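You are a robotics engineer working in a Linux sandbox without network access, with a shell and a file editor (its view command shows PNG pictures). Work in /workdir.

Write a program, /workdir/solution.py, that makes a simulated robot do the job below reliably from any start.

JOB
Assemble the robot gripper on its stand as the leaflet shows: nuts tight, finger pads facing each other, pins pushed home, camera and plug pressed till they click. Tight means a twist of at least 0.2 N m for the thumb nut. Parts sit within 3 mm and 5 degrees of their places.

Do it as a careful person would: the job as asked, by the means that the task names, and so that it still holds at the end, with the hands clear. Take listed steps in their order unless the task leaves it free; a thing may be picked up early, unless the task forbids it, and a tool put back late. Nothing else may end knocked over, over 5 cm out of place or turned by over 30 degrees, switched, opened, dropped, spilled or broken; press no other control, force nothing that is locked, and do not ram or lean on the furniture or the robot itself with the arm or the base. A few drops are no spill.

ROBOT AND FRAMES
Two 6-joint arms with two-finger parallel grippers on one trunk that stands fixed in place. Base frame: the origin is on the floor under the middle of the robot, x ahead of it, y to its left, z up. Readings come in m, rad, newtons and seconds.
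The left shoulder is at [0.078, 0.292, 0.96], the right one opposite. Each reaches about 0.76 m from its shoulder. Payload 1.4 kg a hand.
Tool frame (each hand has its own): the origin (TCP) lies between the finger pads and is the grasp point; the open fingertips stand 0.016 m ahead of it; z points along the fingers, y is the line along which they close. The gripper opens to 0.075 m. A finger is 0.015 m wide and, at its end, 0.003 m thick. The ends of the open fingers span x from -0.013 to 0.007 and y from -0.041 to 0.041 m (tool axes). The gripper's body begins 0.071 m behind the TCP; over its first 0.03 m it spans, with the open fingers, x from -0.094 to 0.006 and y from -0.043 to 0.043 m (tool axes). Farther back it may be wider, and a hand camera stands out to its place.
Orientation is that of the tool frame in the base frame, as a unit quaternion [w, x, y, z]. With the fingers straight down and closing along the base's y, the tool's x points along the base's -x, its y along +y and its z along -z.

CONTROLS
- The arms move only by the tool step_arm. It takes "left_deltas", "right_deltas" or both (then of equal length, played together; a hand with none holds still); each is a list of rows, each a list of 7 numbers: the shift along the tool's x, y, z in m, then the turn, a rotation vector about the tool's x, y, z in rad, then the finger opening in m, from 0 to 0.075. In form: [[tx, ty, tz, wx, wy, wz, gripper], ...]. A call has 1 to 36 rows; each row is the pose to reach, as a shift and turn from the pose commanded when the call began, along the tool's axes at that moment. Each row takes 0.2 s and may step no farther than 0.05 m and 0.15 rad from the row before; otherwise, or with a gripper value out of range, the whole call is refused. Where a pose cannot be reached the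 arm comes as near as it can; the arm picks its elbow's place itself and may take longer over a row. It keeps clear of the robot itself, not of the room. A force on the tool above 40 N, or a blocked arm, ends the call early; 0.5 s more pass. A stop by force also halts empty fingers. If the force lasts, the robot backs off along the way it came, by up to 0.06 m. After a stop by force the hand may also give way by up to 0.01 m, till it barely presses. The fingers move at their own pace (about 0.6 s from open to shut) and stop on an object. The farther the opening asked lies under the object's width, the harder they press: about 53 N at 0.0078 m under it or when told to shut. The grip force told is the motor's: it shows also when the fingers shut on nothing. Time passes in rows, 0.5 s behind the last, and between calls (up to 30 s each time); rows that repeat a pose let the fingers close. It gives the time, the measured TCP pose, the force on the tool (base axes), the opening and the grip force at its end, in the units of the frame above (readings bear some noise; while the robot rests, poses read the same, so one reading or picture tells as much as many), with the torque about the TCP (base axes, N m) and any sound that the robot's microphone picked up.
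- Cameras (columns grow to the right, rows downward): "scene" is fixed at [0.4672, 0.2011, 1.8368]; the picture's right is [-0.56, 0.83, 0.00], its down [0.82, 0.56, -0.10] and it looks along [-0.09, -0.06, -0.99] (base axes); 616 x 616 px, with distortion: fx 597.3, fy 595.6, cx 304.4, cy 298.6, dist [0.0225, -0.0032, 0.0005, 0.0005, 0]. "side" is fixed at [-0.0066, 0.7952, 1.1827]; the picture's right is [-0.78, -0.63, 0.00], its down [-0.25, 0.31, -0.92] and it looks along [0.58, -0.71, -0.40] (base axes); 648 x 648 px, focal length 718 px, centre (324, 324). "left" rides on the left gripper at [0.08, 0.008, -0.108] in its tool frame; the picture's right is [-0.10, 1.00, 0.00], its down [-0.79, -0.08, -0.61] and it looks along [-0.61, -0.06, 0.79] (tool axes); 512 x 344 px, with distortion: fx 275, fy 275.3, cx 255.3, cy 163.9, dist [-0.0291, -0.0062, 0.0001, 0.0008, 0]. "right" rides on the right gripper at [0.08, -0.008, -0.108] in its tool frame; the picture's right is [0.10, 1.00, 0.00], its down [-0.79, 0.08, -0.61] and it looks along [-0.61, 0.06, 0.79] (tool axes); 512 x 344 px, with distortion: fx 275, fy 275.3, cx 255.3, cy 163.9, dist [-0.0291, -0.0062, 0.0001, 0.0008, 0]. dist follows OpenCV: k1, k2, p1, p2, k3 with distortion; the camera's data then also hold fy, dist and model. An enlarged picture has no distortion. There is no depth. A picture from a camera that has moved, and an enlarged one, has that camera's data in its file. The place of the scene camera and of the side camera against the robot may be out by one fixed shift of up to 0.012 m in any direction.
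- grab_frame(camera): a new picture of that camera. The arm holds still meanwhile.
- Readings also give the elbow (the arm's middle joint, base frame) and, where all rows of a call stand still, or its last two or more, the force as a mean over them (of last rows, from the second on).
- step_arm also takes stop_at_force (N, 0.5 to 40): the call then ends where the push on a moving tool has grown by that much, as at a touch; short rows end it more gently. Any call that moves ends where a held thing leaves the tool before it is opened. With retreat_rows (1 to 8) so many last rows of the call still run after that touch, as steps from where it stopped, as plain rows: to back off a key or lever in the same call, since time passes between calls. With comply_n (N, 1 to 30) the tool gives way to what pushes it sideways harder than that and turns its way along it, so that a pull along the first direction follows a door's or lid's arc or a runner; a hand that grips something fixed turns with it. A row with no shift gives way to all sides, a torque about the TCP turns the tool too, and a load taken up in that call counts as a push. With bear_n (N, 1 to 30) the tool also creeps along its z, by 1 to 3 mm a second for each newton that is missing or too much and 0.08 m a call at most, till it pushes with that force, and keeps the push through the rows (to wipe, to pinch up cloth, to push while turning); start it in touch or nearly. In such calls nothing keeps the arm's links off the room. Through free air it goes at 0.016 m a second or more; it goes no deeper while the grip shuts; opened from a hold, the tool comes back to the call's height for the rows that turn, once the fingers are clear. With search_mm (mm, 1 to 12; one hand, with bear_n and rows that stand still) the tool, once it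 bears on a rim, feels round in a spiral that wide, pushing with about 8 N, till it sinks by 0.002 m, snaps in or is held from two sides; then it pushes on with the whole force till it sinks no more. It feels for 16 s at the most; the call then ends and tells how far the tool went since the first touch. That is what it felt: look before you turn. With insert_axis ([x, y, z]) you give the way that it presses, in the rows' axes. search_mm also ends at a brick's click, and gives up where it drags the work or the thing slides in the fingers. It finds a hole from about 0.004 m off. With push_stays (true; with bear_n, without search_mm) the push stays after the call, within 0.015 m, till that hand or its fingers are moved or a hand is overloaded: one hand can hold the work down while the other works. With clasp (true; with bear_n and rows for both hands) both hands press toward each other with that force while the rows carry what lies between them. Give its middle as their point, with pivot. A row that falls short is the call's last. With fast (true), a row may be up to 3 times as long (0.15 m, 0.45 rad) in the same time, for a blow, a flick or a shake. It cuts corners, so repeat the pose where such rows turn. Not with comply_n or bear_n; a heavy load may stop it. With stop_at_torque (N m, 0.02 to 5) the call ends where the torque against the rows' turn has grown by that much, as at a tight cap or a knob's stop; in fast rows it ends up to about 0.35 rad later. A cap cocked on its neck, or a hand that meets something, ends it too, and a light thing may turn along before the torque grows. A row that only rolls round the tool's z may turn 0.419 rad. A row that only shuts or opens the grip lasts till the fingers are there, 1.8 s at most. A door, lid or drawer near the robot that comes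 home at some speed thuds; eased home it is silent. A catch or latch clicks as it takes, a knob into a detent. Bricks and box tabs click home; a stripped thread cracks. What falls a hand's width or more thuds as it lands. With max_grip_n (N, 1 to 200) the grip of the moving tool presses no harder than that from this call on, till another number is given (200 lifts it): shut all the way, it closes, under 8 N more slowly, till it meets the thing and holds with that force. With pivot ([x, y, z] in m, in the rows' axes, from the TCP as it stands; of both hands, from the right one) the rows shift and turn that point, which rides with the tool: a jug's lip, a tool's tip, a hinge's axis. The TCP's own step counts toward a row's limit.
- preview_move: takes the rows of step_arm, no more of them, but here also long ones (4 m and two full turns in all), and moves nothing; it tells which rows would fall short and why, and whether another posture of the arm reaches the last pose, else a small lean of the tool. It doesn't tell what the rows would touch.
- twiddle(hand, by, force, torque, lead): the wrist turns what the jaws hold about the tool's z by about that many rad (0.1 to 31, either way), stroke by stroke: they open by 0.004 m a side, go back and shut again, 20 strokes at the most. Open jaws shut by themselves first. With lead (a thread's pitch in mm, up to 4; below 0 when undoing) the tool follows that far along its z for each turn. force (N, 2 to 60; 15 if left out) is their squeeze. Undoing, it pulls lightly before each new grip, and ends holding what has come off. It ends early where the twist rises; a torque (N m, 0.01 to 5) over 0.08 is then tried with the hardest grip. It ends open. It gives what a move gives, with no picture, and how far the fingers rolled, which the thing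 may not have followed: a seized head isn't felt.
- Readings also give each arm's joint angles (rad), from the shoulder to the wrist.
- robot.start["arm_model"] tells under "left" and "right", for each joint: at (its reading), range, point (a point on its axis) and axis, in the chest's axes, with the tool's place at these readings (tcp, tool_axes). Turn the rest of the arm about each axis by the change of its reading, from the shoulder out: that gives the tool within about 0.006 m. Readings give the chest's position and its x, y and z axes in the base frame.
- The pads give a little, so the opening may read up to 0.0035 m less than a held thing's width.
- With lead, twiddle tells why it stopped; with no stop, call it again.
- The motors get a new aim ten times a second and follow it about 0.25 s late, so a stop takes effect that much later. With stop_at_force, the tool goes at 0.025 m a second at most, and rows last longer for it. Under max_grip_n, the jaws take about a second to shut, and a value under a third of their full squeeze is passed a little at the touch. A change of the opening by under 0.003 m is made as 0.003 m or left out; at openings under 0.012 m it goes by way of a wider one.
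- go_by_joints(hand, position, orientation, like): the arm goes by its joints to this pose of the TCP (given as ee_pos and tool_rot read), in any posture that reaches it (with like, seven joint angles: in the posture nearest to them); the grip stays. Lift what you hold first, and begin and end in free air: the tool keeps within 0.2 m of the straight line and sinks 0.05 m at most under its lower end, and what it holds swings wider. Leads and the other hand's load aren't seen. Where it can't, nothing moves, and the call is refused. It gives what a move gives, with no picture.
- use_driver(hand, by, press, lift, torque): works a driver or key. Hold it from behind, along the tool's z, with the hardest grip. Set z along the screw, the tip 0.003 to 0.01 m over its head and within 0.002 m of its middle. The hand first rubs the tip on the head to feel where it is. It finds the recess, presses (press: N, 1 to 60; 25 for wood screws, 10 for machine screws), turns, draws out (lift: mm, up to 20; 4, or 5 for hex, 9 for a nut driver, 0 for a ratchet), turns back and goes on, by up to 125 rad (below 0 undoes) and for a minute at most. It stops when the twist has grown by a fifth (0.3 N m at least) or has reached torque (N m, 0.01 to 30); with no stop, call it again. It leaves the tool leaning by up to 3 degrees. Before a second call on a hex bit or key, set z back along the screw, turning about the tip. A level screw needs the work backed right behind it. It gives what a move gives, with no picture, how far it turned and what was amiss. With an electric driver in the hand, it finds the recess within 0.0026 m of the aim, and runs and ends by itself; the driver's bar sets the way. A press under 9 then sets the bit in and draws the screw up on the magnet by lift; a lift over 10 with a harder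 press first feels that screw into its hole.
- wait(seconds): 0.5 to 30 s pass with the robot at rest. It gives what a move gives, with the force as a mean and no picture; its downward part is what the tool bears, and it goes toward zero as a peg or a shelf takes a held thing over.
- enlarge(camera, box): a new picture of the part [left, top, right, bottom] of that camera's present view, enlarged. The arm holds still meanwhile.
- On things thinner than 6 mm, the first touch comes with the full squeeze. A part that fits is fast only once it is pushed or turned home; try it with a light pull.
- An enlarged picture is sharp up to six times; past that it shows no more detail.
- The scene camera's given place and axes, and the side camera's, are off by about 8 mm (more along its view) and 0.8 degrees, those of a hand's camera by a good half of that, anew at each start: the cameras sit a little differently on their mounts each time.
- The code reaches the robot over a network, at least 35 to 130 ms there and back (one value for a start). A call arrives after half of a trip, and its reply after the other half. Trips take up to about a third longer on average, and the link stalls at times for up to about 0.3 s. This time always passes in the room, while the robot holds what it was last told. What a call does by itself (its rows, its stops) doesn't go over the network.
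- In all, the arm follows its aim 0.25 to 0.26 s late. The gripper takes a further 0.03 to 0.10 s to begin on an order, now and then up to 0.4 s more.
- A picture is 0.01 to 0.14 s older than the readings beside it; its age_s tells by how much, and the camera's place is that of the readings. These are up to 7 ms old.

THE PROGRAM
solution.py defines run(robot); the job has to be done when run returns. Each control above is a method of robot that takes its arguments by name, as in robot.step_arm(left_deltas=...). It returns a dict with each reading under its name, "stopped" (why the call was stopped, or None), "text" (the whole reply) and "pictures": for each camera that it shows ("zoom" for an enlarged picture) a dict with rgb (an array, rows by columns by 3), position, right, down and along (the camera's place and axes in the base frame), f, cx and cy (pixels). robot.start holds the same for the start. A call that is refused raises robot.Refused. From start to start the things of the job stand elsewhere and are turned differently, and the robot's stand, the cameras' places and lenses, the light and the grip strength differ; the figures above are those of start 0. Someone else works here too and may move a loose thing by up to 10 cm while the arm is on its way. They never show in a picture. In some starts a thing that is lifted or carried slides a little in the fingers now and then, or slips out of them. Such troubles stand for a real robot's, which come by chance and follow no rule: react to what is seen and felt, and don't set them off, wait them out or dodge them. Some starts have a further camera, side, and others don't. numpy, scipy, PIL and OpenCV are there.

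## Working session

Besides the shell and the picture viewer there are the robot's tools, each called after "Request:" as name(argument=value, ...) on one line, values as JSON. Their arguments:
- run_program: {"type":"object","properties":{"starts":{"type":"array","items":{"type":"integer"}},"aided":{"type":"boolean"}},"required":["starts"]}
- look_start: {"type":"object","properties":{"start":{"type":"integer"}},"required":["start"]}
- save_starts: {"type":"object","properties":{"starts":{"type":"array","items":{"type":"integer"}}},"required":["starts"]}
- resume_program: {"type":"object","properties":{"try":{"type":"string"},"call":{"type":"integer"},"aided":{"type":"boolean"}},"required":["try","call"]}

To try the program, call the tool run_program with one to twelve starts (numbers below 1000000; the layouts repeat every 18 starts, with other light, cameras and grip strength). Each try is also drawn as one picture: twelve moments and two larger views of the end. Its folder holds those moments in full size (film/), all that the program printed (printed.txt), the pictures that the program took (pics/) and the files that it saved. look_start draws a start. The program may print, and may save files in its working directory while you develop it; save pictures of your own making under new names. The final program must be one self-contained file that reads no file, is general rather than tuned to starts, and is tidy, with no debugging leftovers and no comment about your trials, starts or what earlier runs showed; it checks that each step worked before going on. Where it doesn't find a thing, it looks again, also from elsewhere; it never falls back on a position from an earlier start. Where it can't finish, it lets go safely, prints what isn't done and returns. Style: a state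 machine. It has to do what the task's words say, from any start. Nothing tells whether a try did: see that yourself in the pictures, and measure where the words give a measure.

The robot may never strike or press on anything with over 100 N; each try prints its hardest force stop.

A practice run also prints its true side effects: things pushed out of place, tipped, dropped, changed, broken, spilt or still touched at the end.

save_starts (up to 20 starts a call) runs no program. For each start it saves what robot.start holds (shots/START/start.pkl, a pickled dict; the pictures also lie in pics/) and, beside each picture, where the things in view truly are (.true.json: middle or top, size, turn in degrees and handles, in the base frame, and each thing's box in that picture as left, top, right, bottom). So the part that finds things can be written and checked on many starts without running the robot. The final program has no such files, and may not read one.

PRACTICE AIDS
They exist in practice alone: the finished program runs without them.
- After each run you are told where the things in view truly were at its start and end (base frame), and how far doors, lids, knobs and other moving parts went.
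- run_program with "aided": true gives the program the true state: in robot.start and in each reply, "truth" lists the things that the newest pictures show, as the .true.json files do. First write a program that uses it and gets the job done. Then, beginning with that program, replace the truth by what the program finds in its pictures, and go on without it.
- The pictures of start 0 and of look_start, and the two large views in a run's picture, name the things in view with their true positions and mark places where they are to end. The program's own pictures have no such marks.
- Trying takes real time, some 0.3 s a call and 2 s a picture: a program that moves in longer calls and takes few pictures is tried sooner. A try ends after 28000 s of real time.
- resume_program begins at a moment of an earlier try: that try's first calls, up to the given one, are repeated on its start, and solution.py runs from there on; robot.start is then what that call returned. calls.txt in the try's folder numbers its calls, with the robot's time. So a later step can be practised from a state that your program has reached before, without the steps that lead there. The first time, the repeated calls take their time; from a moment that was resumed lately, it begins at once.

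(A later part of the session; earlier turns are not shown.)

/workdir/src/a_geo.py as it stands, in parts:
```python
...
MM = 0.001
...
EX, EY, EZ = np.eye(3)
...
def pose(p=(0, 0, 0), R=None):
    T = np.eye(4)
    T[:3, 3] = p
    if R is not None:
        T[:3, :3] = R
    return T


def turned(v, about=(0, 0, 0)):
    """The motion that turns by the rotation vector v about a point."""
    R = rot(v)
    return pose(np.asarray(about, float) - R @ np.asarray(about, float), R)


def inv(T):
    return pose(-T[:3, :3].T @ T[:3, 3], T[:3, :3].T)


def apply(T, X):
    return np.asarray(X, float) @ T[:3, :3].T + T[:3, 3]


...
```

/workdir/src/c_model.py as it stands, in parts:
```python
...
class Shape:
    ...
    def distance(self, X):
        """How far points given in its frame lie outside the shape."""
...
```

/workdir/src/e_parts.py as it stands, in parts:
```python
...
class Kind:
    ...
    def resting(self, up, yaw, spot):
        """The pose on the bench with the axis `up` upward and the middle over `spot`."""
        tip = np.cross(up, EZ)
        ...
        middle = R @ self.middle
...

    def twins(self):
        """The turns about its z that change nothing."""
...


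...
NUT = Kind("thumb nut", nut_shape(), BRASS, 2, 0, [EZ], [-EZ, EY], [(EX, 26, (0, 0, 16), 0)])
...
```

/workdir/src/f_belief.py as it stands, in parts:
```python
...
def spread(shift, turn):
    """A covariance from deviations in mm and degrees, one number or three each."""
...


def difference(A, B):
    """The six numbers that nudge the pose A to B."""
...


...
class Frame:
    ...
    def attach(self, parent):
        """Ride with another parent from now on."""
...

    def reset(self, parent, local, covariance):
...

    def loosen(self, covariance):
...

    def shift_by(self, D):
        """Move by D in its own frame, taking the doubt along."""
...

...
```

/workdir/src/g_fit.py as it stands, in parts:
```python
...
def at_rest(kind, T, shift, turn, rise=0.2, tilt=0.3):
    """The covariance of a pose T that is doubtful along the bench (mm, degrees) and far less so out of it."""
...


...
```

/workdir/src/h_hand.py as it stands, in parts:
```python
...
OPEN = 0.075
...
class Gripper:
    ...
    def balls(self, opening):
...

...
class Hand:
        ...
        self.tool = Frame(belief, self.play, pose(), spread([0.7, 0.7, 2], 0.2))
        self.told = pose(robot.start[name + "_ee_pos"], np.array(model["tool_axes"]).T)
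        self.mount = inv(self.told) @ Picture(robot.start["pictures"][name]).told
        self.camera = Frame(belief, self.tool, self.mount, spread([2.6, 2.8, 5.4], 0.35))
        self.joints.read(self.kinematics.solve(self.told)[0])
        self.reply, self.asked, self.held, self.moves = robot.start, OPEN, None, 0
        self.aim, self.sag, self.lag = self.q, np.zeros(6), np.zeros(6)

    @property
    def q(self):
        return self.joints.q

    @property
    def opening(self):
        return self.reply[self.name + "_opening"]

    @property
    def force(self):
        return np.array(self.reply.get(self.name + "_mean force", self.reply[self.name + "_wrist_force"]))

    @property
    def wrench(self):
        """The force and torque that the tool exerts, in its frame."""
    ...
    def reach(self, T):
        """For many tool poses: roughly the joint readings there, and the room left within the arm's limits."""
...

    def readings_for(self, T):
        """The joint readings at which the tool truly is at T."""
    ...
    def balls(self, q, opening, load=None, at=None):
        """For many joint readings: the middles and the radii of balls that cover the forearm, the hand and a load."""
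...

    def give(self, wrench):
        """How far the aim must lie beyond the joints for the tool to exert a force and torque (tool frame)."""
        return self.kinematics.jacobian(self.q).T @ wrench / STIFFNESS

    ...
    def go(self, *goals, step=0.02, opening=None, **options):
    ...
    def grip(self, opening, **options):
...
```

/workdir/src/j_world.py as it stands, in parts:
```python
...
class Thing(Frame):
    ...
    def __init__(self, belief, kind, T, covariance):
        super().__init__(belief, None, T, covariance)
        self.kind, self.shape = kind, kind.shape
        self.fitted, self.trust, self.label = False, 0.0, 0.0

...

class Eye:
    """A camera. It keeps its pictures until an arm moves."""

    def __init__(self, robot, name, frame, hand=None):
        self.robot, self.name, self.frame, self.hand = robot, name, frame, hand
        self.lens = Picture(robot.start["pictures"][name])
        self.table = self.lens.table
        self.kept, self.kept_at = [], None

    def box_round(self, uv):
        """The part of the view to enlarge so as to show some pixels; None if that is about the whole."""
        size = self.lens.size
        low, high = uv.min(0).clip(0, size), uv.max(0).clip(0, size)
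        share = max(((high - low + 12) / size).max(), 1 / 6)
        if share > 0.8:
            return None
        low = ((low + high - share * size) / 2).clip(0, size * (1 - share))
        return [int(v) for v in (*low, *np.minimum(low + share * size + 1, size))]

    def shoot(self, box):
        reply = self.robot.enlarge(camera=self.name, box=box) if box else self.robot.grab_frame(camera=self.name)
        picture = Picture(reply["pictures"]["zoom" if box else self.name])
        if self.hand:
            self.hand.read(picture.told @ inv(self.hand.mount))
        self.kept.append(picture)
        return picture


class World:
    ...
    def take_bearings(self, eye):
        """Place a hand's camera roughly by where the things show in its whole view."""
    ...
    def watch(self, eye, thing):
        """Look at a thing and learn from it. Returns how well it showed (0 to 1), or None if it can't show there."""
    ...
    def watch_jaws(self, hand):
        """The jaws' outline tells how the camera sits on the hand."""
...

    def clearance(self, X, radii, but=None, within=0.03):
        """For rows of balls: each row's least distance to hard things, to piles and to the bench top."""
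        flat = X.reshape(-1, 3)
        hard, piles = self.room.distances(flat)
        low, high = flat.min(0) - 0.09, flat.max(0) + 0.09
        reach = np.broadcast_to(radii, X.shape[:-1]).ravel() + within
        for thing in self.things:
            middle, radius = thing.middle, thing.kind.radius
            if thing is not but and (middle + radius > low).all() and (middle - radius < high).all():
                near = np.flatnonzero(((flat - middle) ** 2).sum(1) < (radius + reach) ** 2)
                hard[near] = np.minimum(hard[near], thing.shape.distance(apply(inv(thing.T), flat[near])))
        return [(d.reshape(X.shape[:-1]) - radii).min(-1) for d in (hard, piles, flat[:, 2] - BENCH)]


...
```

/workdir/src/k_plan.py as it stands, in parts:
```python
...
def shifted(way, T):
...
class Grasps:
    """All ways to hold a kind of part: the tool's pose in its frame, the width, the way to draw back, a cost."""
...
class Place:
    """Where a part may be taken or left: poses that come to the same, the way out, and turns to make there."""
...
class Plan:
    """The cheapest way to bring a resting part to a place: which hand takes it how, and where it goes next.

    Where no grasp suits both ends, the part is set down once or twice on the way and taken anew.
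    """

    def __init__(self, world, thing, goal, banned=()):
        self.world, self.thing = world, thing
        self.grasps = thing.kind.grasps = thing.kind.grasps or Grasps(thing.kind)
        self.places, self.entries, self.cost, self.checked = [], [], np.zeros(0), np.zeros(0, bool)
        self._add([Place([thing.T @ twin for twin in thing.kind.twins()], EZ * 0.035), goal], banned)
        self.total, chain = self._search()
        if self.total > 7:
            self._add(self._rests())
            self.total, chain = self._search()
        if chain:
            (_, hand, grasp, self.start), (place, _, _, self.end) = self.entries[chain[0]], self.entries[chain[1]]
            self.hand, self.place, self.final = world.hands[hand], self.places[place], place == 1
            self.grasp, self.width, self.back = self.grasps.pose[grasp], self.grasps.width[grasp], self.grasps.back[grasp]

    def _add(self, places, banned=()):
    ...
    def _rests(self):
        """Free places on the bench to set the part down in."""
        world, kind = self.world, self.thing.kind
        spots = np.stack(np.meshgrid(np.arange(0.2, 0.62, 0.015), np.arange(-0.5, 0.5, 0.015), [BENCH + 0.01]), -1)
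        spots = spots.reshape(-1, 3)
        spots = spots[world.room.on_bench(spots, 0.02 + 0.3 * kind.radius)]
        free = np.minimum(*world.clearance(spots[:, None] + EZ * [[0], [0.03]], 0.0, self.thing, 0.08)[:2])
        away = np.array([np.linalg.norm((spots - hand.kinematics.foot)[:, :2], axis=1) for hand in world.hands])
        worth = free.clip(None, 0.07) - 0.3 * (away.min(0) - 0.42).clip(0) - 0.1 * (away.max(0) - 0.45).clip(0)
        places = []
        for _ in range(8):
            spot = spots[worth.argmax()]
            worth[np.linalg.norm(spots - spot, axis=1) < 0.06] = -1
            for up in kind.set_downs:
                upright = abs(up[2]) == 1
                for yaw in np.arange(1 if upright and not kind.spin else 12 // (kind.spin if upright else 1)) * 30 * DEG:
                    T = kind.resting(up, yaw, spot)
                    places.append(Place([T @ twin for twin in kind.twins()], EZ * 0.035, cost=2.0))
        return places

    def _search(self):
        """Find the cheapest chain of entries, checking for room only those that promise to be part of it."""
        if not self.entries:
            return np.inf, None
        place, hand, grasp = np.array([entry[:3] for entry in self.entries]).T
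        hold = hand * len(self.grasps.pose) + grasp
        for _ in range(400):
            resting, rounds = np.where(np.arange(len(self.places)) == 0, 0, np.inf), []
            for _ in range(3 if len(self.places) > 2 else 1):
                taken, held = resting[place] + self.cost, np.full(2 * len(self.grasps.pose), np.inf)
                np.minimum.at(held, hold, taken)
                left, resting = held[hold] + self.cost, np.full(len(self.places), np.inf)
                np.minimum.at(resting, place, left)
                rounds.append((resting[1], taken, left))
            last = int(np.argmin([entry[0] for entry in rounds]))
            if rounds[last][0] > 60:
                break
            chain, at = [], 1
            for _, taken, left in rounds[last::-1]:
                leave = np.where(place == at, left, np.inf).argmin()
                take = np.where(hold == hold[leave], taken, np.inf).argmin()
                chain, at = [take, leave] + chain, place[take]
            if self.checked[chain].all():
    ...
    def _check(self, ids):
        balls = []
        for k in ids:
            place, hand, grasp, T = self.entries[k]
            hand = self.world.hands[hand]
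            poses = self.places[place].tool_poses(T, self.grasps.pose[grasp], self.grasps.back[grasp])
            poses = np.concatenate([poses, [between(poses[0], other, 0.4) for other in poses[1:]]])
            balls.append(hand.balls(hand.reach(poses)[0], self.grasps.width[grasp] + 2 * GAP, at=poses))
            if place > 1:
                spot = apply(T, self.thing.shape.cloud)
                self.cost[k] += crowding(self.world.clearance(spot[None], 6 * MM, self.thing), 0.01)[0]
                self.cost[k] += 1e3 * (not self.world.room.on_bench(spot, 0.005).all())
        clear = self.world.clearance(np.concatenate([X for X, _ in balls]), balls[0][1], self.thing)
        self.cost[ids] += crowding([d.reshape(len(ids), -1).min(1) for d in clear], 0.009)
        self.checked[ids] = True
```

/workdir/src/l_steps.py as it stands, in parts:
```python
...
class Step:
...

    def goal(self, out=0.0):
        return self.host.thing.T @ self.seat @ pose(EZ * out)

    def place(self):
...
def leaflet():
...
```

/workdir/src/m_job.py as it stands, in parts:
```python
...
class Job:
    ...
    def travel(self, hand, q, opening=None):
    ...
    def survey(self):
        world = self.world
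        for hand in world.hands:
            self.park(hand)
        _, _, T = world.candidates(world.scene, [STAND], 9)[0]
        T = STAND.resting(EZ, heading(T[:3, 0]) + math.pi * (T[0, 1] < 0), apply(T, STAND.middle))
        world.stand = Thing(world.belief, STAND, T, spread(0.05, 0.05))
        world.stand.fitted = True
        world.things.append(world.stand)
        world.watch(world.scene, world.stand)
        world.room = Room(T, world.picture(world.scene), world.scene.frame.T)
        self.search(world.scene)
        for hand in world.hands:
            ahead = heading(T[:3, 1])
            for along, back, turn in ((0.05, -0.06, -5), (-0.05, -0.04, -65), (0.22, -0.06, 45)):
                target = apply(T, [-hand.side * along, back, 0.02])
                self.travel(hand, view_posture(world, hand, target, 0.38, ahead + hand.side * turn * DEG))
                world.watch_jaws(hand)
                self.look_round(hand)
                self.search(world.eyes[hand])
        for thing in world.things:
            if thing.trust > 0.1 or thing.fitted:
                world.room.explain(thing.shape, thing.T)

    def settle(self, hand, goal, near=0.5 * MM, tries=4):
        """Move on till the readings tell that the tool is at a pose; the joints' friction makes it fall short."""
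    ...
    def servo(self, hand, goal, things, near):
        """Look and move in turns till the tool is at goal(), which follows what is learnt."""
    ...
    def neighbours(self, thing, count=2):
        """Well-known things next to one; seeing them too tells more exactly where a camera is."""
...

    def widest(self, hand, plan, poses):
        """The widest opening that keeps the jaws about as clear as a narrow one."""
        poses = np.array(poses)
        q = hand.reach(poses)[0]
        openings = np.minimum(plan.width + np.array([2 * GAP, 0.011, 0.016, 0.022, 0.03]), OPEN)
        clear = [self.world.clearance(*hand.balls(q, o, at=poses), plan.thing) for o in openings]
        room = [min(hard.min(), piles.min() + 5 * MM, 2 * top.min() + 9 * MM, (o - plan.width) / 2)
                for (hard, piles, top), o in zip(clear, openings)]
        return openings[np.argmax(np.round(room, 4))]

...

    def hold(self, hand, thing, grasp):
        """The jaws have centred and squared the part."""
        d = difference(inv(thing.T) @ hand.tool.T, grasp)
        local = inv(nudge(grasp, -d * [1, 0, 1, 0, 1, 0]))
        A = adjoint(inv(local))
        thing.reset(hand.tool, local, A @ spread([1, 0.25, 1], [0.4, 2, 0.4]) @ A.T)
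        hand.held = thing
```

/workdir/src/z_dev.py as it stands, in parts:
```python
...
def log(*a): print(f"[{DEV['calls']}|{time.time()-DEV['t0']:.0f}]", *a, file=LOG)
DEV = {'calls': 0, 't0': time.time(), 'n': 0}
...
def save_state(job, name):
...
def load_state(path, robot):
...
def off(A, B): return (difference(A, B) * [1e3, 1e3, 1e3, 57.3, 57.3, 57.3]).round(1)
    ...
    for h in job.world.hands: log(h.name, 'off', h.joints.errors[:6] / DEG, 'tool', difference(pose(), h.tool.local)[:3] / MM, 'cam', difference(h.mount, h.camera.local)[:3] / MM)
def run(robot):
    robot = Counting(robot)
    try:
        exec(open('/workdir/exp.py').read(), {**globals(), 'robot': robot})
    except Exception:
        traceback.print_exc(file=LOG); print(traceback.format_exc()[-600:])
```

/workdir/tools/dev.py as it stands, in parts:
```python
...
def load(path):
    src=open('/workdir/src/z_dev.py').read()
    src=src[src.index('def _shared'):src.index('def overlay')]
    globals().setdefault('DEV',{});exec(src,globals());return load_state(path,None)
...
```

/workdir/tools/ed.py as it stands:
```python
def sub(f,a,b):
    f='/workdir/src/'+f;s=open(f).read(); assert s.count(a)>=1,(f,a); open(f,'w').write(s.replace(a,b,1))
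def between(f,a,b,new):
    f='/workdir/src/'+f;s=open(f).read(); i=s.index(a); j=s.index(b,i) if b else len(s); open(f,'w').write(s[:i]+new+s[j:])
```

```bash
cd /workdir && cut -c1-150 runs/016*/log.txt | sed 's/  */ /g' | tail -75
```

```text
[128|2] mv r 18 [ 50.8 -250.3 -64.7 -21.9 3.3 -126.8 75. ] F [0.8, -2.7, -2.6] M [0.08, -0.02, 0.09] o 75.0 
[129|3] mv l 7 [ 86. -17.9 -1.5 3.1 3.8 46.5 75. ] F [0.3, 0.1, 0.7] M [0.0, 0.02, 0.01] o 75.0 
[130|5] mv l 13 [-242.6 -133.3 252.7 -6.2 11.3 63.8 60. ] F [-7.6, -1.8, 1.0] M [0.0, -0.1, 0.1] o 60.0 
[132|6] fit#1 left jaws sup 0.66 like 0.00 shown 258 sur 0 z1.5 d [ 0. 0. 0. 0. -0. -0.] sd 0.3 0.3
[133|7] fit#2 left plate4 sup 0.85 like 0.93 shown 249 sur 3 z1.6 d [-1.9 0.5 4.4 -0. 0.2 0.3] sd 4.2 0.7
[134|7] fit#3 left body2 sup 0.63 like 0.54 shown 372 sur 5 z2.0 d [-0.4 -0.1 -1.3 0. 0.3 -0. ] sd 1.1 0.5
[135|7] fit#4 left tray3 sup 0.58 like 0.28 shown 362 sur 1 z2.1 d [ 0.2 -0. -0.2 -0.2 -0.1 -0.1] sd 0.6 0.3
[135|7] servo [ 7.3 2.4 9. 0.4 0.7 -0.8]
[136|8] mv l 1 [10.6 4.2 10. 0.7 0.8 -1.5 60. ] F [-5.7, -1.7, 1.2] M [0.03, -0.05, 0.02] o 60.0 
[137|8] mv l 1 [-4.7 -2. -2. -0.3 -0.6 0.2 60. ] F [-1.7, 0.2, 0.3] M [0.02, 0.02, 0.02] o 60.0 
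[138|9] fit#5 left plate4 sup 0.82 like 0.90 shown 266 sur 3 z1.6 d [-0.1 -0.1 0.7 0. 0.1 0. ] sd 0.7 0.3
[139|9] fit#6 left body2 sup 0.64 like 0.54 shown 324 sur 3 z2.0 d [-0.4 -0.3 0.3 0. -0.1 0.1] sd 0.5 0.3
[140|9] fit#7 left tray3 sup 0.42 like 0.22 shown 342 sur 2 z2.0 d [ 0.1 -0.4 0.1 -0.1 -0.1 -0.1] sd 0.5 0.3
[140|9] servo [ 1.7 0.2 1. 0.3 0.3 -0. ]
[141|10] mv l 1 [ 4.9 -0.3 1.4 0.9 0.5 -0.1 60. ] F [2.1, 0.0, 0.0] M [0.02, -0.02, 0.0] o 60.0 
[142|10] mv l 1 [-4. -0.1 -3.4 -1. -0.3 -0.2 60. ] F [5.0, 1.7, -1.0] M [-0.1, 0.03, -0.03] o 60.0 
[143|11] fit#8 left plate4 sup 0.79 like 0.89 shown 268 sur 7 z1.6 d [0.4 0.8 0.3 0.1 0. 0.1] sd 0.6 0.3
[144|11] fit#9 left body2 sup 0.67 like 0.58 shown 333 sur 1 z2.1 d [-0.5 0.1 0. 0.1 0. 0. ] sd 0.5 0.2
[145|11] fit#10 left tray3 sup 0.47 like 0.28 shown 339 sur 3 z2.0 d [ 0.2 -0. -0.2 -0.2 0. -0.1] sd 0.5 0.2
[145|11] servo [-0.8 1.1 0.3 -0. -0.2 0.4]
[146|12] mv l 3 [ 2.5 2.8 23. 0.2 -0. 0.2 60. ] F [0.9, -0.4, 1.1] M [-0.04, 0.03, 0.01] o 60.0 
[147|12] fit#11 left plate4 sup 0.78 like 0.82 shown 272 sur 3 z1.4 d [-0.5 0.9 -0.9 -0.1 0.1 -0. ] sd 0.9 0.3
[147|12] servo [-0.5 -0.7 7. 0. 0.1 -0.1]
[148|13] mv l 1 [-1.4 -3.9 5. 0. 0. -0.2 60. ] F [4.9, 0.5, -0.4] M [0.01, 0.05, -0.03] o 60.0 
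[149|13] mv l 1 [-2.2 1.6 -0.9 -0.3 -0.3 0.6 60. ] F [3.4, 1.4, -1.3] M [0.0, -0.07, -0.04] o 60.0 
[150|13] mv l 1 [ 4.2 1.1 1.3 0.4 0.4 -0.7 60. ] F [3.2, 0.5, -1.2] M [0.05, 0.03, 0.03] o 60.0 
[151|14] fit#12 left plate4 sup 0.78 like 0.80 shown 272 sur 1 z1.4 d [ 0.5 0.2 0.2 -0. -0.1 -0. ] sd 0.6 0.3
[151|14] servo [ 0.1 0.1 -0.6 0. 0.1 0.1]
[152|15] mv l 3 [0. 0. 0. 0. 0. 0. 0.] F [0.6, -0.22, 0.71] M [-0.06, -0.02, -0.01] o 43.3 
[153|16] mv l 4 [ 0.2 -2. -36. -0.4 -0.9 0.3 0. ] F [-0.5, 0.7, -2.6] M [0.02, -0.08, -0.01] o 43.3 
[154|17] fit#13 left plate4 sup 0.76 like 0.76 shown 196 sur 0 z1.3 d [-0.4 0.1 -0.2 -0. 0.2 -0.1] sd 1.8 2.1
[155|20] mv l 20 [ -88.6 -271.2 -83.8 17.7 2.2 -95.7 0. ] F [-3.8, 1.4, -1.2] M [0.03, 0.01, -0.01] o 43.3 
[156|21] fit#14 left plate4 sup 0.73 like 0.84 shown 196 sur 0 z1.4 d [ 0.1 0. 0.1 0. -0.1 -0. ] sd 0.6 0.7
[156|21] fit#15 left stand0 sup 0.98 like 0.00 shown 94 sur 1 z1.4 d [-0.1 1.6 0.1 0.2 0.1 0.1] sd 2.4 0.5
[156|21] servo [ 0.4 -4.1 9.9 0.6 0.5 0.4]
[157|21] mv l 1 [-1.5 -1.1 11.3 0.2 0.4 0.8 0. ] F [-1.0, 0.1, -0.2] M [0.03, 0.04, 0.0] o 43.3 
[158|22] mv l 1 [-2.7 -2.9 -3.1 0.6 0.1 -1. 0. ] F [0.1, -0.2, -1.4] M [0.05, 0.02, -0.02] o 43.3 
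[159|23] mv l 1 [ 2. 1.4 1.2 -0. -0.6 0.4 0. ] F [1.0, -0.6, -1.5] M [0.04, 0.0, -0.04] o 43.3 
[160|23] mv l 1 [ 2. 0.8 -0.3 -0.2 0.6 -0.1 0. ] F [-0.7, -1.0, -0.8] M [0.0, -0.05, 0.02] o 43.3 
[161|24] fit#16 left plate4 sup 0.68 like 0.86 shown 195 sur 0 z1.4 d [ 0.1 0. 0. 0. 0.1 -0. ] sd 0.5 0.6
[161|24] fit#17 left stand0 sup 0.99 like 0.83 shown 102 sur 1 z1.4 d [ 0.4 0.4 0. 0. -0. -0. ] sd 1.9 0.4
[161|24] servo [-0.3 -0.2 -0.4 0.1 -0. -0. ]
[162|24] mv l 3 [-5.5 0. 9.8 -0.2 -0.4 -0.4 0. ] F [0.3, -0.3, 0.0] M [0.06, 0.05, 0.04] o 43.3 
[162|24] at [ 0.4 0.3 40. 0.2 -0. -0. ]
[163|25] fit#18 left plate4 sup 0.69 like 0.86 shown 195 sur 0 z1.4 d [0. 0. 0. 0. 0.1 0. ] sd 0.4 0.5
[163|25] fit#19 left stand0 sup 0.98 like 0.82 shown 102 sur 0 z1.4 d [ 0.1 0. 0.3 0. -0. -0. ] sd 1.4 0.4
[163|25] at [ 0.3 0.1 39.8 0.1 0. -0. ]
[164|26] mv l 5 [-3.3 0. 9.9 0. 0.4 0. 0. ] F [-6.1, 0.4, -0.4] M [0.01, -0.04, -0.02] o 43.3 
[164|26] at [ 1. -0.3 27.7 -0.2 -0.4 -0.1]
[165|27] fit#20 left plate4 sup 0.68 like 0.88 shown 188 sur 0 z1.4 d [ 0.1 -0. 0.1 -0. 0.1 -0. ] sd 0.3 0.5
[165|27] fit#21 left stand0 sup 0.91 like 0.92 shown 117 sur 3 z1.4 d [ 0.3 -0.5 -0.3 0. 0.1 -0.1] sd 1.1 0.4
[165|27] at [ 0.7 -0. 27.9 -0.3 -0.3 -0.1]
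[166|28] mv l 6 [-0.5 2. 16.1 0. -0.5 0.2 0. ] F [2.3, -1.6, 0.4] M [0.04, 0.07, -0.03] o 43.3 
[166|28] at [ 0.3 0.3 12.9 0. 0.1 0.1]
[167|29] fit#22 left plate4 sup 0.66 like 0.87 shown 180 sur 0 z1.4 d [0.1 0. 0.1 0. 0. 0. ] sd 0.3 0.4
[167|29] fit#23 left stand0 sup 0.89 like 0.91 shown 240 sur 3 z1.4 d [-0.1 0.6 -0.1 0.1 0. 0. ] sd 1.0 0.3
[167|29] at [ 0.3 0.1 12.9 0. 0.1 0.1]
[168|30] mv l 5 [-4.1 -0.6 10.8 0. 0.5 0.1 0. ] F [-0.5, -0.8, 0.7] M [0.19, 0.04, 0.0] o 43.3 
[168|30] at [-0. -0.1 1.3 0.1 -0.1 0. ]
[169|31] fit#24 left plate4 sup 0.65 like 0.87 shown 178 sur 0 z1.4 d [0. 0. 0.1 0. 0. 0. ] sd 0.3 0.4
[170|31] fit#25 left stand0 sup 0.88 like 0.91 shown 276 sur 0 z1.3 d [-0.1 -0. -0.1 0. -0. 0. ] sd 0.7 0.3
[170|31] at [ 0.1 0.2 1.3 0.1 -0.1 0.1]
[171|32] mv l 1 [-3.7 9.2 13.7 -1.9 -1.8 0.2 0. ] F [-4.1, 1.0, 4.5] M [0.23, 0.13, 0.03] o 43.3 
[172|33] mv l 3 [ 0. 3. 2.1 -0.7 -0.6 0.1 0. ] F [-0.22, 1.09, 4.62] M [0.19, 0.13, -0.02] o 43.3 
[172|33] at [ 1.6 -1.3 -0.3 -0.3 0.4 -0.6]
[173|34] mv l 1 [-6.9 6. 7. -1. -0.6 -1.1 0. ] F [-3.4, 0.5, 8.2] M [0.24, 0.14, -0.05] o 43.3 
[174|35] mv l 3 [-1.3 5.9 7.4 -1.1 -1.4 0.4 0. ] F [-1.67, 1.99, 9.74] M [-0.02, 0.14, -0.03] o 43.3 
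[174|35] at [ 1.5 -1.9 -1.4 0. 0.6 -0.4]
[175|36] mv l 1 [-5.2 6.8 11.4 -1.9 -0.4 -0. 0. ] F [0.7, 1.1, 13.7] M [0.17, 0.35, -0.03] o 43.3 
[176|36] mv l 3 [ 1.2 5. 4.5 -0.6 -1.4 0.6 0. ] F [0.67, 3.47, 14.51] M [-0.1, 0.3, -0.06] o 43.3 
[176|36] at [ 2.2 -2.6 -2.6 -0.2 0.7 -0.4]
[177|37] mv l 2 [ 8.7 -26.4 -39.6 5.8 4.8 -0.3 0. ] F [4.3, -0.7, 3.2] M [0.24, 0.2, -0.03] o 43.3 
[178|39] mv l 3 [-1.7 5. 5.4 -0.9 -0.9 -0. 0. ] F [0.47, -0.1, 4.7] M [0.19, 0.1, 0.01] o 43.3 
[178|39] at [ 1. -1.2 -0.1 0. 0.3 -0.2]
```

```bash
cd /workdir && export OMP_NUM_THREADS=1 OPENBLAS_NUM_THREADS=1 && wc -l runs/016*/calls.txt && python3 - <<'EOF'
import sys;sys.path.insert(0,'tools')
from ed import *
# --- planner: ghosts and forced set-down
sub('j_world.py','def clearance(self, X, radii, but=None, within=0.03):','def clearance(self, X, radii, but=None, within=0.03, ghosts=()):')
sub('j_world.py','''        for thing in self.things:
            middle, radius = thing.middle''','''        for thing in (*self.things, *ghosts):
            middle, radius = thing.middle''')
sub('j_world.py','class Eye:','''class Ghost:
    """The room that a part is going to take."""

    def __init__(self, kind, T):
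        self.kind, self.shape, self.T, self.middle = kind, kind.shape, T, apply(T, kind.middle)


class Eye:''')
between('k_plan.py','    Where no grasp suits','        if chain:','''    Where no grasp suits both ends, the part is set down once or twice on the way and taken anew. `ghosts` will
    be there by the time the part goes in; with `aside` it is moved out of their way before they come.
    """

    def __init__(self, world, thing, goal, banned=(), ghosts=(), aside=False):
        self.world, self.thing, self.ghosts, self.aside = world, thing, ghosts, aside
        self.grasps = thing.kind.grasps = thing.kind.grasps or Grasps(thing.kind)
        self.places, self.entries, self.cost, self.checked = [], [], np.zeros(0), np.zeros(0, bool)
        self._add([Place([thing.T @ twin for twin in thing.kind.twins()], EZ * 0.035), goal], banned)
        self.total, chain = self._search()
        if self.total > 7:
            self._add(self._rests())
            self.total, chain = self._search()
''')
sub('k_plan.py','''        away = np.array(''','''        beside = np.abs(apply(inv(world.stand.T), spots)[:, :2] - [0, -0.025]) - [0.09, 0.075]
        free = np.minimum(free, np.linalg.norm(beside.clip(0), axis=1))
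        away = np.array(''')
sub('k_plan.py','''            for _ in range(3 if len(self.places) > 2 else 1):''','''            for k in range(3 if len(self.places) > 2 else 1):''')
sub('k_plan.py','''                np.minimum.at(resting, place, left)
''','''                np.minimum.at(resting, place, left)
                resting[:2 if self.aside and k == 0 else 1] = np.inf
''')
between('k_plan.py','        clear = self.world.clearance(np.concatenate','        self.cost[ids] +=','''        ghosts = () if self.aside and place == 0 else self.ghosts
        clear = self.world.clearance(np.concatenate([X for X, _ in balls]), balls[0][1], self.thing, ghosts=ghosts)
''')
sub('l_steps.py','''    def goal(self, out=0.0):
        return self.host.thing.T @ self.seat @ pose(EZ * out)
''','''    @property
    def done(self):
        return self.thing is not None and self.thing.fitted

    def goal(self, out=0.0):
        return (self.host.thing.T if self.host.done else self.host.goal()) @ self.seat @ pose(EZ * out)
''')
sub('m_job.py','        world.things.append(world.stand)\n','        world.things.append(world.stand)\n        self.steps[0].thing = world.stand\n')
between('m_job.py','    def widest(','    def hold(','''    def widest(self, hand, thing, width, T, back):
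        """The opening that keeps the jaws clearest of a part and of all else as they go in or out at a pose."""
        poses = np.array([T @ pose(-EZ * s * back) for s in (0, 0.3, 0.6)])
        q = hand.reach(poses)[0]
        openings = np.minimum(width + np.array([5, 7, 11, 16, 22, 30]) * MM, OPEN)
        clear = [self.world.clearance(*hand.balls(q, o, at=poses), thing) for o in openings]
        room = [min(hard.min(), piles.min() + 5 * MM, 2 * top.min() + 9 * MM, (o - width) / 2)
                for (hard, piles, top), o in zip(clear, openings)]
        return openings[np.argmax(np.round(room, 4))]

    def loose(self, kind):
        """The parts of a kind that still have to be fitted, the surest first."""
        things = [thing for thing in self.world.things if thing.kind is kind and not thing.fitted and thing.trust > 0]
        return sorted(things, key=lambda thing: -thing.trust)[:sum(s.kind is kind and not s.done for s in self.steps)]

    def move_aside(self):
        """A plan to move a part that the growing assembly would hit or shut in, if there is one."""
        todo = [step for step in self.steps if not step.done]
        for k, step in enumerate(todo[1:], 1):
            ghosts = [Ghost(before.kind, before.goal()) for before in todo[:k]]
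            for thing in self.loose(step.kind):
                X = apply(thing.T, thing.shape.cloud)
                gap = min(ghost.shape.distance(apply(inv(ghost.T), X)).min() for ghost in ghosts)
                if gap < 0.08 and np.linalg.norm(thing.middle - thing.settled) > 0.01:
                    thing.settled = thing.middle
                    later = Plan(self.world, thing, step.place(), (), ghosts).total if gap > 0.01 else np.inf
                    if later > 8 and (plan := Plan(self.world, thing, step.place(), (), ghosts, True)).total < later - 1:
                        return plan

    # ---- the states; each returns the next

    def choose(self):
        self.step = next((step for step in self.steps if not step.done), None)
        if self.step is None:
            return None
        self.plan = self.move_aside() or min((Plan(self.world, thing, self.step.place()) for thing in self.loose(self.step.kind)),
                                             key=lambda plan: plan.total)
        log('PLAN', self.plan.thing.kind.name, self.plan.hand.name, f'{self.plan.total:.1f}', self.plan.final, 'take', (self.plan.start @ self.plan.grasp)[:3, 2], 'leave', (self.plan.end @ self.plan.grasp)[:3, 2], self.plan.end[:3, 3])
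        return self.take

    def take(self):
        world, plan, hand, thing = self.world, self.plan, self.plan.hand, self.plan.thing
        thing.shift_by(inv(thing.T) @ plan.start)

        def grasp(back):
            return thing.T @ plan.grasp @ pose(-EZ * back)

        self.travel(hand, hand.readings_for(grasp(plan.back + 0.005)), self.widest(hand, thing, plan.width, grasp(0), plan.back))
        world.take_bearings(world.eyes[hand])
        world.watch_jaws(hand)
        self.look(hand, thing, *self.neighbours(thing))
        self.servo(hand, lambda: grasp(plan.back - 5 * MM), [thing], 2 * MM)
        hand.go(grasp(3 * MM), step=0.008)
        self.servo(hand, lambda: grasp(0), [thing], 1.1 * MM)
        hand.grip(0, push=0)
        self.hold(hand, thing, plan.grasp)
        hand.go(shifted(EZ * 0.035, hand.tool.T), step=0.008)
        self.look(hand, thing)
        return self.insert if plan.final else self.set_down

    def set_down(self):
        plan, hand, thing = self.plan, self.plan.hand, self.plan.thing

        def over(height):
            return shifted(EZ * height, plan.end) @ inv(thing.local)

        self.travel(hand, hand.readings_for(over(0.03)))
        self.look(hand, thing, *self.neighbours(thing))
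        self.servo(hand, lambda: over(4 * MM), [thing], 1.5 * MM)
        hand.go(over(0), step=0.002, push=hand.pushing(-2 * EZ, thing.middle))
        hand.go(over(0), push=0)
        log('down', off(plan.end, thing.T))
        self.let_go()
        thing.reset(None, thing.kind.resting(plan.end[2, :3].round(), 0, thing.middle), spread(1, 1))
        T = shifted((thing.middle - apply(plan.end, thing.kind.middle)) * [1, 1, 0], plan.end)
        thing.reset(None, T, at_rest(thing.kind, T, 3, 5, 0.4, 0.5))
        self.look(hand, thing)
        return self.choose

    def let_go(self):
        plan, hand, thing = self.plan, self.plan.hand, self.plan.thing
        hand.grip(self.widest(hand, thing, plan.width, hand.tool.T, plan.back), push=0)
        thing.attach(None)
        hand.held = None
        hand.go(hand.tool.T @ pose(-EZ * plan.back), step=0.008)

    def insert(self):
        plan, step, hand, thing = self.plan, self.step, self.plan.hand, self.plan.thing
        thing.shift_by(inv(plan.end) @ step.goal())
        step.thing = thing
        hosts = [other.thing for other in self.steps if other.done and (other is step.host or other.kind.radius > 0.05)][::-1]

        def tool(out):
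            return step.goal(out) @ inv(thing.local)

        def push(force):
            return hand.pushing(-force * step.goal()[:3, 2], thing.T[:3, 3])

        self.travel(hand, hand.readings_for(tool(step.depth + 0.015)))
        self.look(hand, thing, *hosts)
        for _ in range(3):
            self.servo(hand, lambda: tool(step.depth + 3 * MM), [thing, step.host.thing], 0.6 * MM)
            if DEV.get('stop') is step.kind: return None
            hand.go(tool(step.depth - 6 * MM), step=0.002, push=0)
            hand.go(tool(step.depth - 6 * MM), push=push(2))
            log('at', off(step.goal(), thing.T))
            if difference(step.goal(), thing.T)[2] < step.depth - 3 * MM:
                break
        else:
            return None
        hand.go(tool(0), step=0.004, push=0)
        log('at', off(step.goal(), thing.T))
        for force in (step.push / 2, step.push, 1):
            hand.go(tool(0), push=push(force))
            log('at', off(step.goal(), thing.T))
        self.look(hand, thing, *hosts)
        log('at', off(step.goal(), thing.T))
        self.let_go()
        thing.reset(step.host.thing, step.seat, spread(0.4, 0.5))
        thing.fitted = True
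        self.look(hand, thing, *hosts)
        log('seat', off(step.goal(), thing.T))
        return self.choose

    def look(self, hand, *things):
        return [self.world.watch(self.world.eyes[hand], thing) for thing in things]

''')
sub('j_world.py','self.fitted, self.trust, self.label = False, 0.0, 0.0','self.fitted, self.trust, self.label, self.settled = False, 0.0, 0.0, np.zeros(3)')
sub('h_hand.py','    def give(self','''    def pushing(self, force, point):
        """The wrench in the tool's frame for a force at a point of the room."""
        force, point = force @ self.tool.T[:3, :3], apply(inv(self.tool.T), point)
        return np.concatenate([force, np.cross(point, force)])

    def give(self''')
sub('z_dev.py','def run(robot):','''def drive(job, state, until=lambda job, state: False):
    while state and not until(job, state):
        if state.__name__ in ('choose', 'insert'): save_state(job, state.__name__)
        log('STATE', state.__name__); state = state()
    save_state(job, 'end')
def resume(run, calls, robot):
    return load_state(glob.glob(f'/workdir/runs/{run:03d}_*/ck_{calls}_*')[0], robot)
def run(robot):''')
EOF
tools/build.sh
cat > exp.py <<'EOF'
job=resume(12,127,robot);w=job.world
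job.steps=leaflet();job.steps[0].thing=w.stand
for h in w.hands: h.aim,h.sag,h.lag=h.q,np.zeros(6),np.zeros(6)
for t in w.things: t.settled=np.zeros(3)
DEV['stop']=NUT;DEV['rec']=1
drive(job,job.choose)
EOF
cat > tools/sh.sh <<'EOF'
#!/bin/bash
# sh.sh RUN [regex] : states and key lines
grep -E "${2:-PLAN|STATE| at |seat|down|STOP|Error|File|sound|click}" /workdir/runs/$(printf %03d $1)_*/log.txt | sed 's/  */ /g' | cut -c1-${3:-170}
EOF
chmod +x tools/sh.sh
```

```text
178 runs/016_start0/calls.txt
2159 solution.py
```

Request:
resume_program(try="012_start0", call=127)

```text
start 0: the program ran to its end; ended at 253 s after 243 calls; force stops 0; side effects: grip nut0 is still touched; picture: runs/017_start0/film.png
truly, at the start (base frame, m): spacer plate middle [0.4, 0.417, 0.726], turned -7.0 degrees; camera bracket middle [0.389, -0.04, 0.725], turned 3.0 degrees; gripper body middle [0.431, 0.262, 0.753], turned -99.0 degrees; padded finger middle [0.411, 0.126, 0.754], turned 141.0 degrees; lock pin middle [0.564, -0.01, 0.727], turned -71.0 degrees; padded finger middle [0.692, 0.403, 0.754], turned 162.0 degrees; lock pin middle [0.562, -0.069, 0.727], turned -103.0 degrees; thumb nut middle [0.362, 0.255, 0.733], turned -11.0 degrees; thumb nut middle [0.557, -0.13, 0.733], turned 170.0 degrees; wrist camera middle [0.551, 0.172, 0.736], turned -168.0 degrees; link plug middle [0.507, -0.204, 0.727], turned 125.0 degrees; stem middle [0.38, -0.335, 0.744], turned -90.0 degrees; pop shield middle [0.5, -0.309, 0.812], turned -90.0 degrees; cast foot middle [0.459, -0.44, 0.735], turned -90.0 degrees; shock cradle middle [0.39, -0.255, 0.74], turned -90.0 degrees; microphone body middle [0.385, -0.645, 0.755], turned -90.0 degrees
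truly, at the end (base frame, m): spacer plate middle [0.485, 0.11, 0.768], turned 90.0 degrees; camera bracket middle [0.458, 0.11, 0.779], turned -90.0 degrees; gripper body middle [0.485, 0.11, 0.817], turned -90.0 degrees; padded finger middle [0.339, 0.055, 0.754], turned 31.0 degrees; lock pin middle [0.564, -0.01, 0.727], turned -71.0 degrees; padded finger middle [0.692, 0.403, 0.754], turned 162.0 degrees; lock pin middle [0.562, -0.069, 0.727], turned -103.0 degrees; thumb nut middle [0.485, 0.167, 0.819], turned -104.0 degrees; thumb nut middle [0.557, -0.13, 0.733], turned 170.0 degrees; wrist camera middle [0.335, 0.173, 0.736], turned -179.0 degrees; link plug middle [0.507, -0.204, 0.727], turned 125.0 degrees; leaflet middle [0.669, 0.11, 0.867], turned -90.0 degrees; shock cradle middle [0.39, -0.255, 0.74], turned -90.0 degrees; stem middle [0.38, -0.335, 0.744], turned -90.0 degrees; pop shield middle [0.5, -0.309, 0.812], turned -90.0 degrees; battery middle [0.5, -0.243, 0.749], turned -90.0 degrees
```

```bash
cd /workdir && tools/sh.sh 17
```

```text
[127|0] STATE choose
[127|1] PLAN padded finger left 4.0 False take [ 0.003 0.002 -1. ] leave [ 0. 0. -1.] [0.334 0.054 0.72 ]
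[127|1] STATE take
[144|14] STATE set_down
[152|23] down [ 1. -0.6 0.1 -0.2 -0.4 0.1]
[155|25] STATE choose
[155|32] PLAN wrist camera left 11.7 False take [ 0.035 -0.184 -0.982] leave [-0. -0.174 -0.985] [0.335 0.163 0.736]
[155|32] STATE take
[180|51] STATE set_down
[189|59] down [ 2.1 0.3 1.1 -0.1 -0. 0.2]
[192|61] STATE choose
[192|63] PLAN spacer plate left 2.5 True take [-0.167 0.039 -0.985] leave [-0.002 -0.174 -0.985] [0.483 0.11 0.762]
[192|63] STATE take
[209|77] STATE insert
[224|91] at [-0.9 -0.7 32.8 -0.2 0.4 0.1]
[225|93] at [ 0.5 -0.4 1.5 -0.1 0.1 -0.2]
[226|94] at [-1.4 -0.6 -1. -0.3 0.6 0.3]
[227|95] at [-1.7 -0.3 -1.3 -0.3 0.7 0.3]
[228|96] at [ 0.3 -0. 0.8 -0.1 0.1 -0.1]
[230|97] at [ 0.4 -0. 1.1 -0. 0.1 -0.2]
[233|99] seat [-0. 0. 0.4 -0. 0.2 -0.1]
[233|99] STATE choose
[233|99] PLAN camera bracket left 2.0 True take [ 0.001 0. -1. ] leave [-0. -0. -1.] [0.483 0.11 0.774]
[233|99] STATE take
[254|112] STATE insert
[278|139] at [ 0.3 -1.1 20.8 -0.1 0.1 0. ]
[279|141] at [ 0.8 0.2 2.7 -0.2 0.1 -0. ]
[280|142] at [ 0.9 -1.1 -0.7 -0.1 -0.2 -0. ]
[281|143] at [-0. -1.2 -1.7 -0.4 0.2 -0.1]
[282|144] at [ 0.3 -0.2 1.3 -0.1 0.1 0. ]
[285|146] at [ 0.7 -0.2 0.8 -0.1 -0. 0.1]
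[289|149] seat [ 0.2 -0.1 0.1 -0.3 -0.3 -0.1]
[289|149] STATE choose
[289|149] PLAN gripper body left 0.0 True take [-0.001 0.002 -1. ] leave [-0. -0.001 -1. ] [0.483 0.11 0.784]
[289|149] STATE take
[313|166] STATE insert
[324|178] at [ 0.4 -0.1 11.4 -0.1 -0.1 -0. ]
[325|180] at [-0.1 0.4 2.4 0.5 0.3 -0. ]
[326|181] at [ 0.3 -0.8 -0.1 -0.1 0.1 -0.2]
[327|182] at [ 1.3 -0.5 -0.9 -0.1 -0.1 -0.1]
[328|184] at [-0.5 -0.1 1.5 0.2 0.3 -0.2]
[329|184] at [-0.4 -0.4 1.1 0.1 0.3 -0.1]
[332|187] seat [ 0.2 -0.4 0.2 -0.2 -0.1 0.2]
[332|187] STATE choose
[332|194] PLAN thumb nut left 1.7 True take [ 0.643 0.416 -0.643] leave [ 0.374 -0.669 -0.642] [0.484 0.167 0.791]
[332|194] STATE take
[350|213] STATE insert
```

```bash
cd /workdir && ls runs/017*/ck* | tail -3; python3 -c "
from PIL import Image
im=Image.open('runs/017_start0/film.png');print(im.size);w,h=im.size;im.crop((0,int(h*0.58),w,h)).resize((1000,int(h*0.42*1000/w))).save('v/a.png')"; tail -12 runs/017*/log.txt | sed 's/  */ /g'| cut -c1-140
```

```text
runs/017_start0/ck_332_choose.pkl
runs/017_start0/ck_350_insert.pkl
runs/017_start0/ck_370_end.pkl
(1280, 1000)
[361|225] mv l 1 [ 1.3 -2.2 3. 0.5 0.2 0.4 0. ] F [-0.9, 0.2, -1.8] M [0.0, 0.0, 0.03] o 24.7 
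[362|226] fit#126 left nut10 sup 0.45 like 0.91 shown 105 sur 0 z3.7 d [-0. -0. -0. 0. -0. -0.] sd 0.7 0.7
[363|226] fit#127 left stand0 sup 0.61 like 0.74 shown 410 sur 2 z2.1 d [ 0.1 -0.1 -0.3 -0. 0. 0. ] sd 0.4 0.2
[363|226] servo [ 0.5 0.4 0.1 -0. 0.1 0.1]
[364|227] mv l 1 [ 3.2 -0.8 1.8 0. 0.6 -0.2 0. ] F [-0.8, 1.0, -0.2] M [-0.02, 0.02, -0.05] o 24.7 
[365|228] mv l 1 [-3. 0.1 -4.4 -0.1 -0.5 0.1 0. ] F [1.1, -1.0, -2.0] M [0.04, 0.02, 0.04] o 24.7 
[366|229] mv l 1 [-1.7 -0.2 1.5 -0.4 0.1 0. 0. ] F [1.6, 0.5, -1.7] M [0.0, 0.02, -0.02] o 24.7 
[367|230] mv l 1 [-0.2 1.7 -1.6 0.1 -0.5 0.4 0. ] F [1.7, 0.9, -1.6] M [0.07, 0.01, -0.02] o 24.7 
[368|231] fit#128 left nut10 sup 0.47 like 0.88 shown 105 sur 0 z3.7 d [-0. -0. -0. -0. -0. 0.] sd 0.6 0.6
[369|231] fit#129 left stand0 sup 0.59 like 0.74 shown 363 sur 1 z2.1 d [ 0.1 0.2 0.1 -0. 0.1 0. ] sd 0.5 0.2
[369|231] servo [ 1.1 -0.5 -0.3 0. 0.3 -0.2]
[370|232] mv l 1 [-0.7 -1.6 1.6 0.1 0.6 0. 0. ] F [0.1, 0.6, -2.5] M [-0.02, -0.02, 0.02] o 24.7 
```

View /workdir/v/a.png

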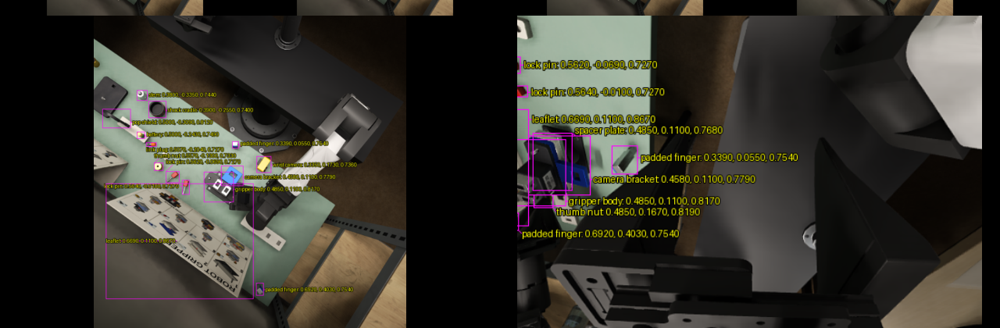

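```bash
cd /workdir && export OMP_NUM_THREADS=1 OPENBLAS_NUM_THREADS=1 && cat > tools/t_fric.py <<'EOF'
import pickle,glob,sys,numpy as np
from scipy.optimize import minimize
np.set_printoptions(precision=2,suppress=True,linewidth=200)
def load(f):
    f=open(f,'rb');o=[]
    while True:
        try:o.append(pickle.load(f))
        except EOFError:return o
M=[m for r in sys.argv[1:] for m in load(glob.glob(f'runs/{int(r):03d}_*/moves.pkl')[0])]
free=[abs(m['W'][:3]).max()<9 and abs(m['W'][2])<4.5 for m in M]
def sim(j,b,al,show=False):
    err=[];c={}
    for m,fr in zip(M,free):
        a0,q0=m['before'][0][j],m['before'][1][j];h=m['hand'];cc=c.get(h,a0-q0)
        lag=np.clip(a0-q0-cc,-b,b);e0=a0-q0;l0=lag;a=a0
        for x in m['aims'][:,j]: lag=np.clip(lag+x-a,-b,b);a=x
        e=a-m['q'][j];r=e-(cc+lag);size=abs(m['aims'][-1]-m['before'][0]).max()
        if fr and size<0.08 and abs(m['aims'][-1]-m['q']-m['sag']).max()<0.03: err.append(r)
        if abs(m['aims'][-1]-m['q']-m['sag']).max()<0.03 or size>0.2: c[h]=cc+r*(al+(1-al)*np.clip((size-.03)/.17,0,1))
    return np.sqrt(np.mean(np.square(err)))*1e3
for j in range(6):
    best=min((sim(j,b*1e-3,al),b,al) for b in np.arange(0,14,.5) for al in (.1,.2,.3,.45,.6,1))
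    print(j,np.array(best),'integrator',round(sim(j,0,1),2))
EOF
python3 tools/t_fric.py 17
cat > exp.py <<'EOF'
job=resume(17,370,robot);w=job.world
plan,step=job.plan,job.step;h,t=plan.hand,plan.thing
tool=lambda out,a=0: step.goal(out)@turned(EZ*a)@inv(t.local)
push=lambda F: h.pushing(-F*EZ,t.T[:3,3])
h.go(tool(step.depth-3*MM),step=0.002,push=0);log('at',off(step.goal(),t.T))
for F in (2,4):
    h.go(tool(step.depth-3*MM),push=push(F));log('at',off(step.goal(),t.T))
job.look(h,t,w.stand);log('at',off(step.goal(),t.T))
for k in range(8):
    z=difference(step.goal(),t.T)[2]
    h.go(*[tool(z,a) for a in np.linspace(0.8 if k else 0,-0.8,9)[1:]],push=push(3));log('at',off(step.goal(),t.T))
    h.go(tool(z,-0.8),push=0)
    z=difference(step.goal(),t.T)[2]
    h.grip(0.036,push=0)
    h.go(*[tool(z,a) for a in np.linspace(-0.8,0.8,9)[1:]]);job.settle(h,tool(z,0.8),0.8*MM)
    h.grip(0,push=0);t.loosen(spread(1.5,2));job.look(h,t,w.stand);log('regrip at',off(step.goal(),t.T))
EOF
```

```text
0 [2.01 2.   0.6 ] integrator 3.59
1 [4.46 7.   0.6 ] integrator 8.73
2 [5.85 3.   0.45] integrator 7.02
3 [5.88 3.   0.3 ] integrator 7.18
4 [3.59 3.5  0.45] integrator 6.03
5 [2.53 2.5  0.2 ] integrator 4.21
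```

Request:
resume_program(try="017_start0", call=370)

```text
start 0: the program ran to its end; ended at 352 s after 72 calls; force stops 0; side effects: grip nut0 is still touched; picture: runs/018_start0/film.png
truly, at the start (base frame, m): spacer plate middle [0.4, 0.417, 0.726], turned -7.0 degrees; camera bracket middle [0.389, -0.04, 0.725], turned 3.0 degrees; gripper body middle [0.431, 0.262, 0.753], turned -99.0 degrees; padded finger middle [0.411, 0.126, 0.754], turned 141.0 degrees; lock pin middle [0.564, -0.01, 0.727], turned -71.0 degrees; padded finger middle [0.692, 0.403, 0.754], turned 162.0 degrees; lock pin middle [0.562, -0.069, 0.727], turned -103.0 degrees; thumb nut middle [0.362, 0.255, 0.733], turned -11.0 degrees; thumb nut middle [0.557, -0.13, 0.733], turned 170.0 degrees; wrist camera middle [0.551, 0.172, 0.736], turned -168.0 degrees; link plug middle [0.507, -0.204, 0.727], turned 125.0 degrees; stem middle [0.38, -0.335, 0.744], turned -90.0 degrees; pop shield middle [0.5, -0.309, 0.812], turned -90.0 degrees; cast foot middle [0.459, -0.44, 0.735], turned -90.0 degrees; shock cradle middle [0.39, -0.255, 0.74], turned -90.0 degrees; microphone body middle [0.385, -0.645, 0.755], turned -90.0 degrees
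truly, at the end (base frame, m): spacer plate middle [0.485, 0.11, 0.768], turned 90.0 degrees; camera bracket middle [0.458, 0.11, 0.779], turned -90.0 degrees; gripper body middle [0.485, 0.11, 0.817], turned -90.0 degrees; padded finger middle [0.339, 0.055, 0.754], turned 31.0 degrees; lock pin middle [0.564, -0.01, 0.727], turned -71.0 degrees; padded finger middle [0.692, 0.403, 0.754], turned 162.0 degrees; lock pin middle [0.562, -0.069, 0.727], turned -103.0 degrees; thumb nut middle [0.485, 0.167, 0.809], turned -60.0 degrees; thumb nut middle [0.557, -0.13, 0.733], turned 170.0 degrees; wrist camera middle [0.335, 0.173, 0.736], turned -179.0 degrees; link plug middle [0.507, -0.204, 0.727], turned 125.0 degrees; leaflet middle [0.669, 0.11, 0.867], turned -90.0 degrees; shock cradle middle [0.39, -0.255, 0.74], turned -90.0 degrees; stem middle [0.38, -0.335, 0.744], turned -90.0 degrees; pop shield middle [0.5, -0.309, 0.812], turned -90.0 degrees; battery middle [0.5, -0.243, 0.749], turned -90.0 degrees
```

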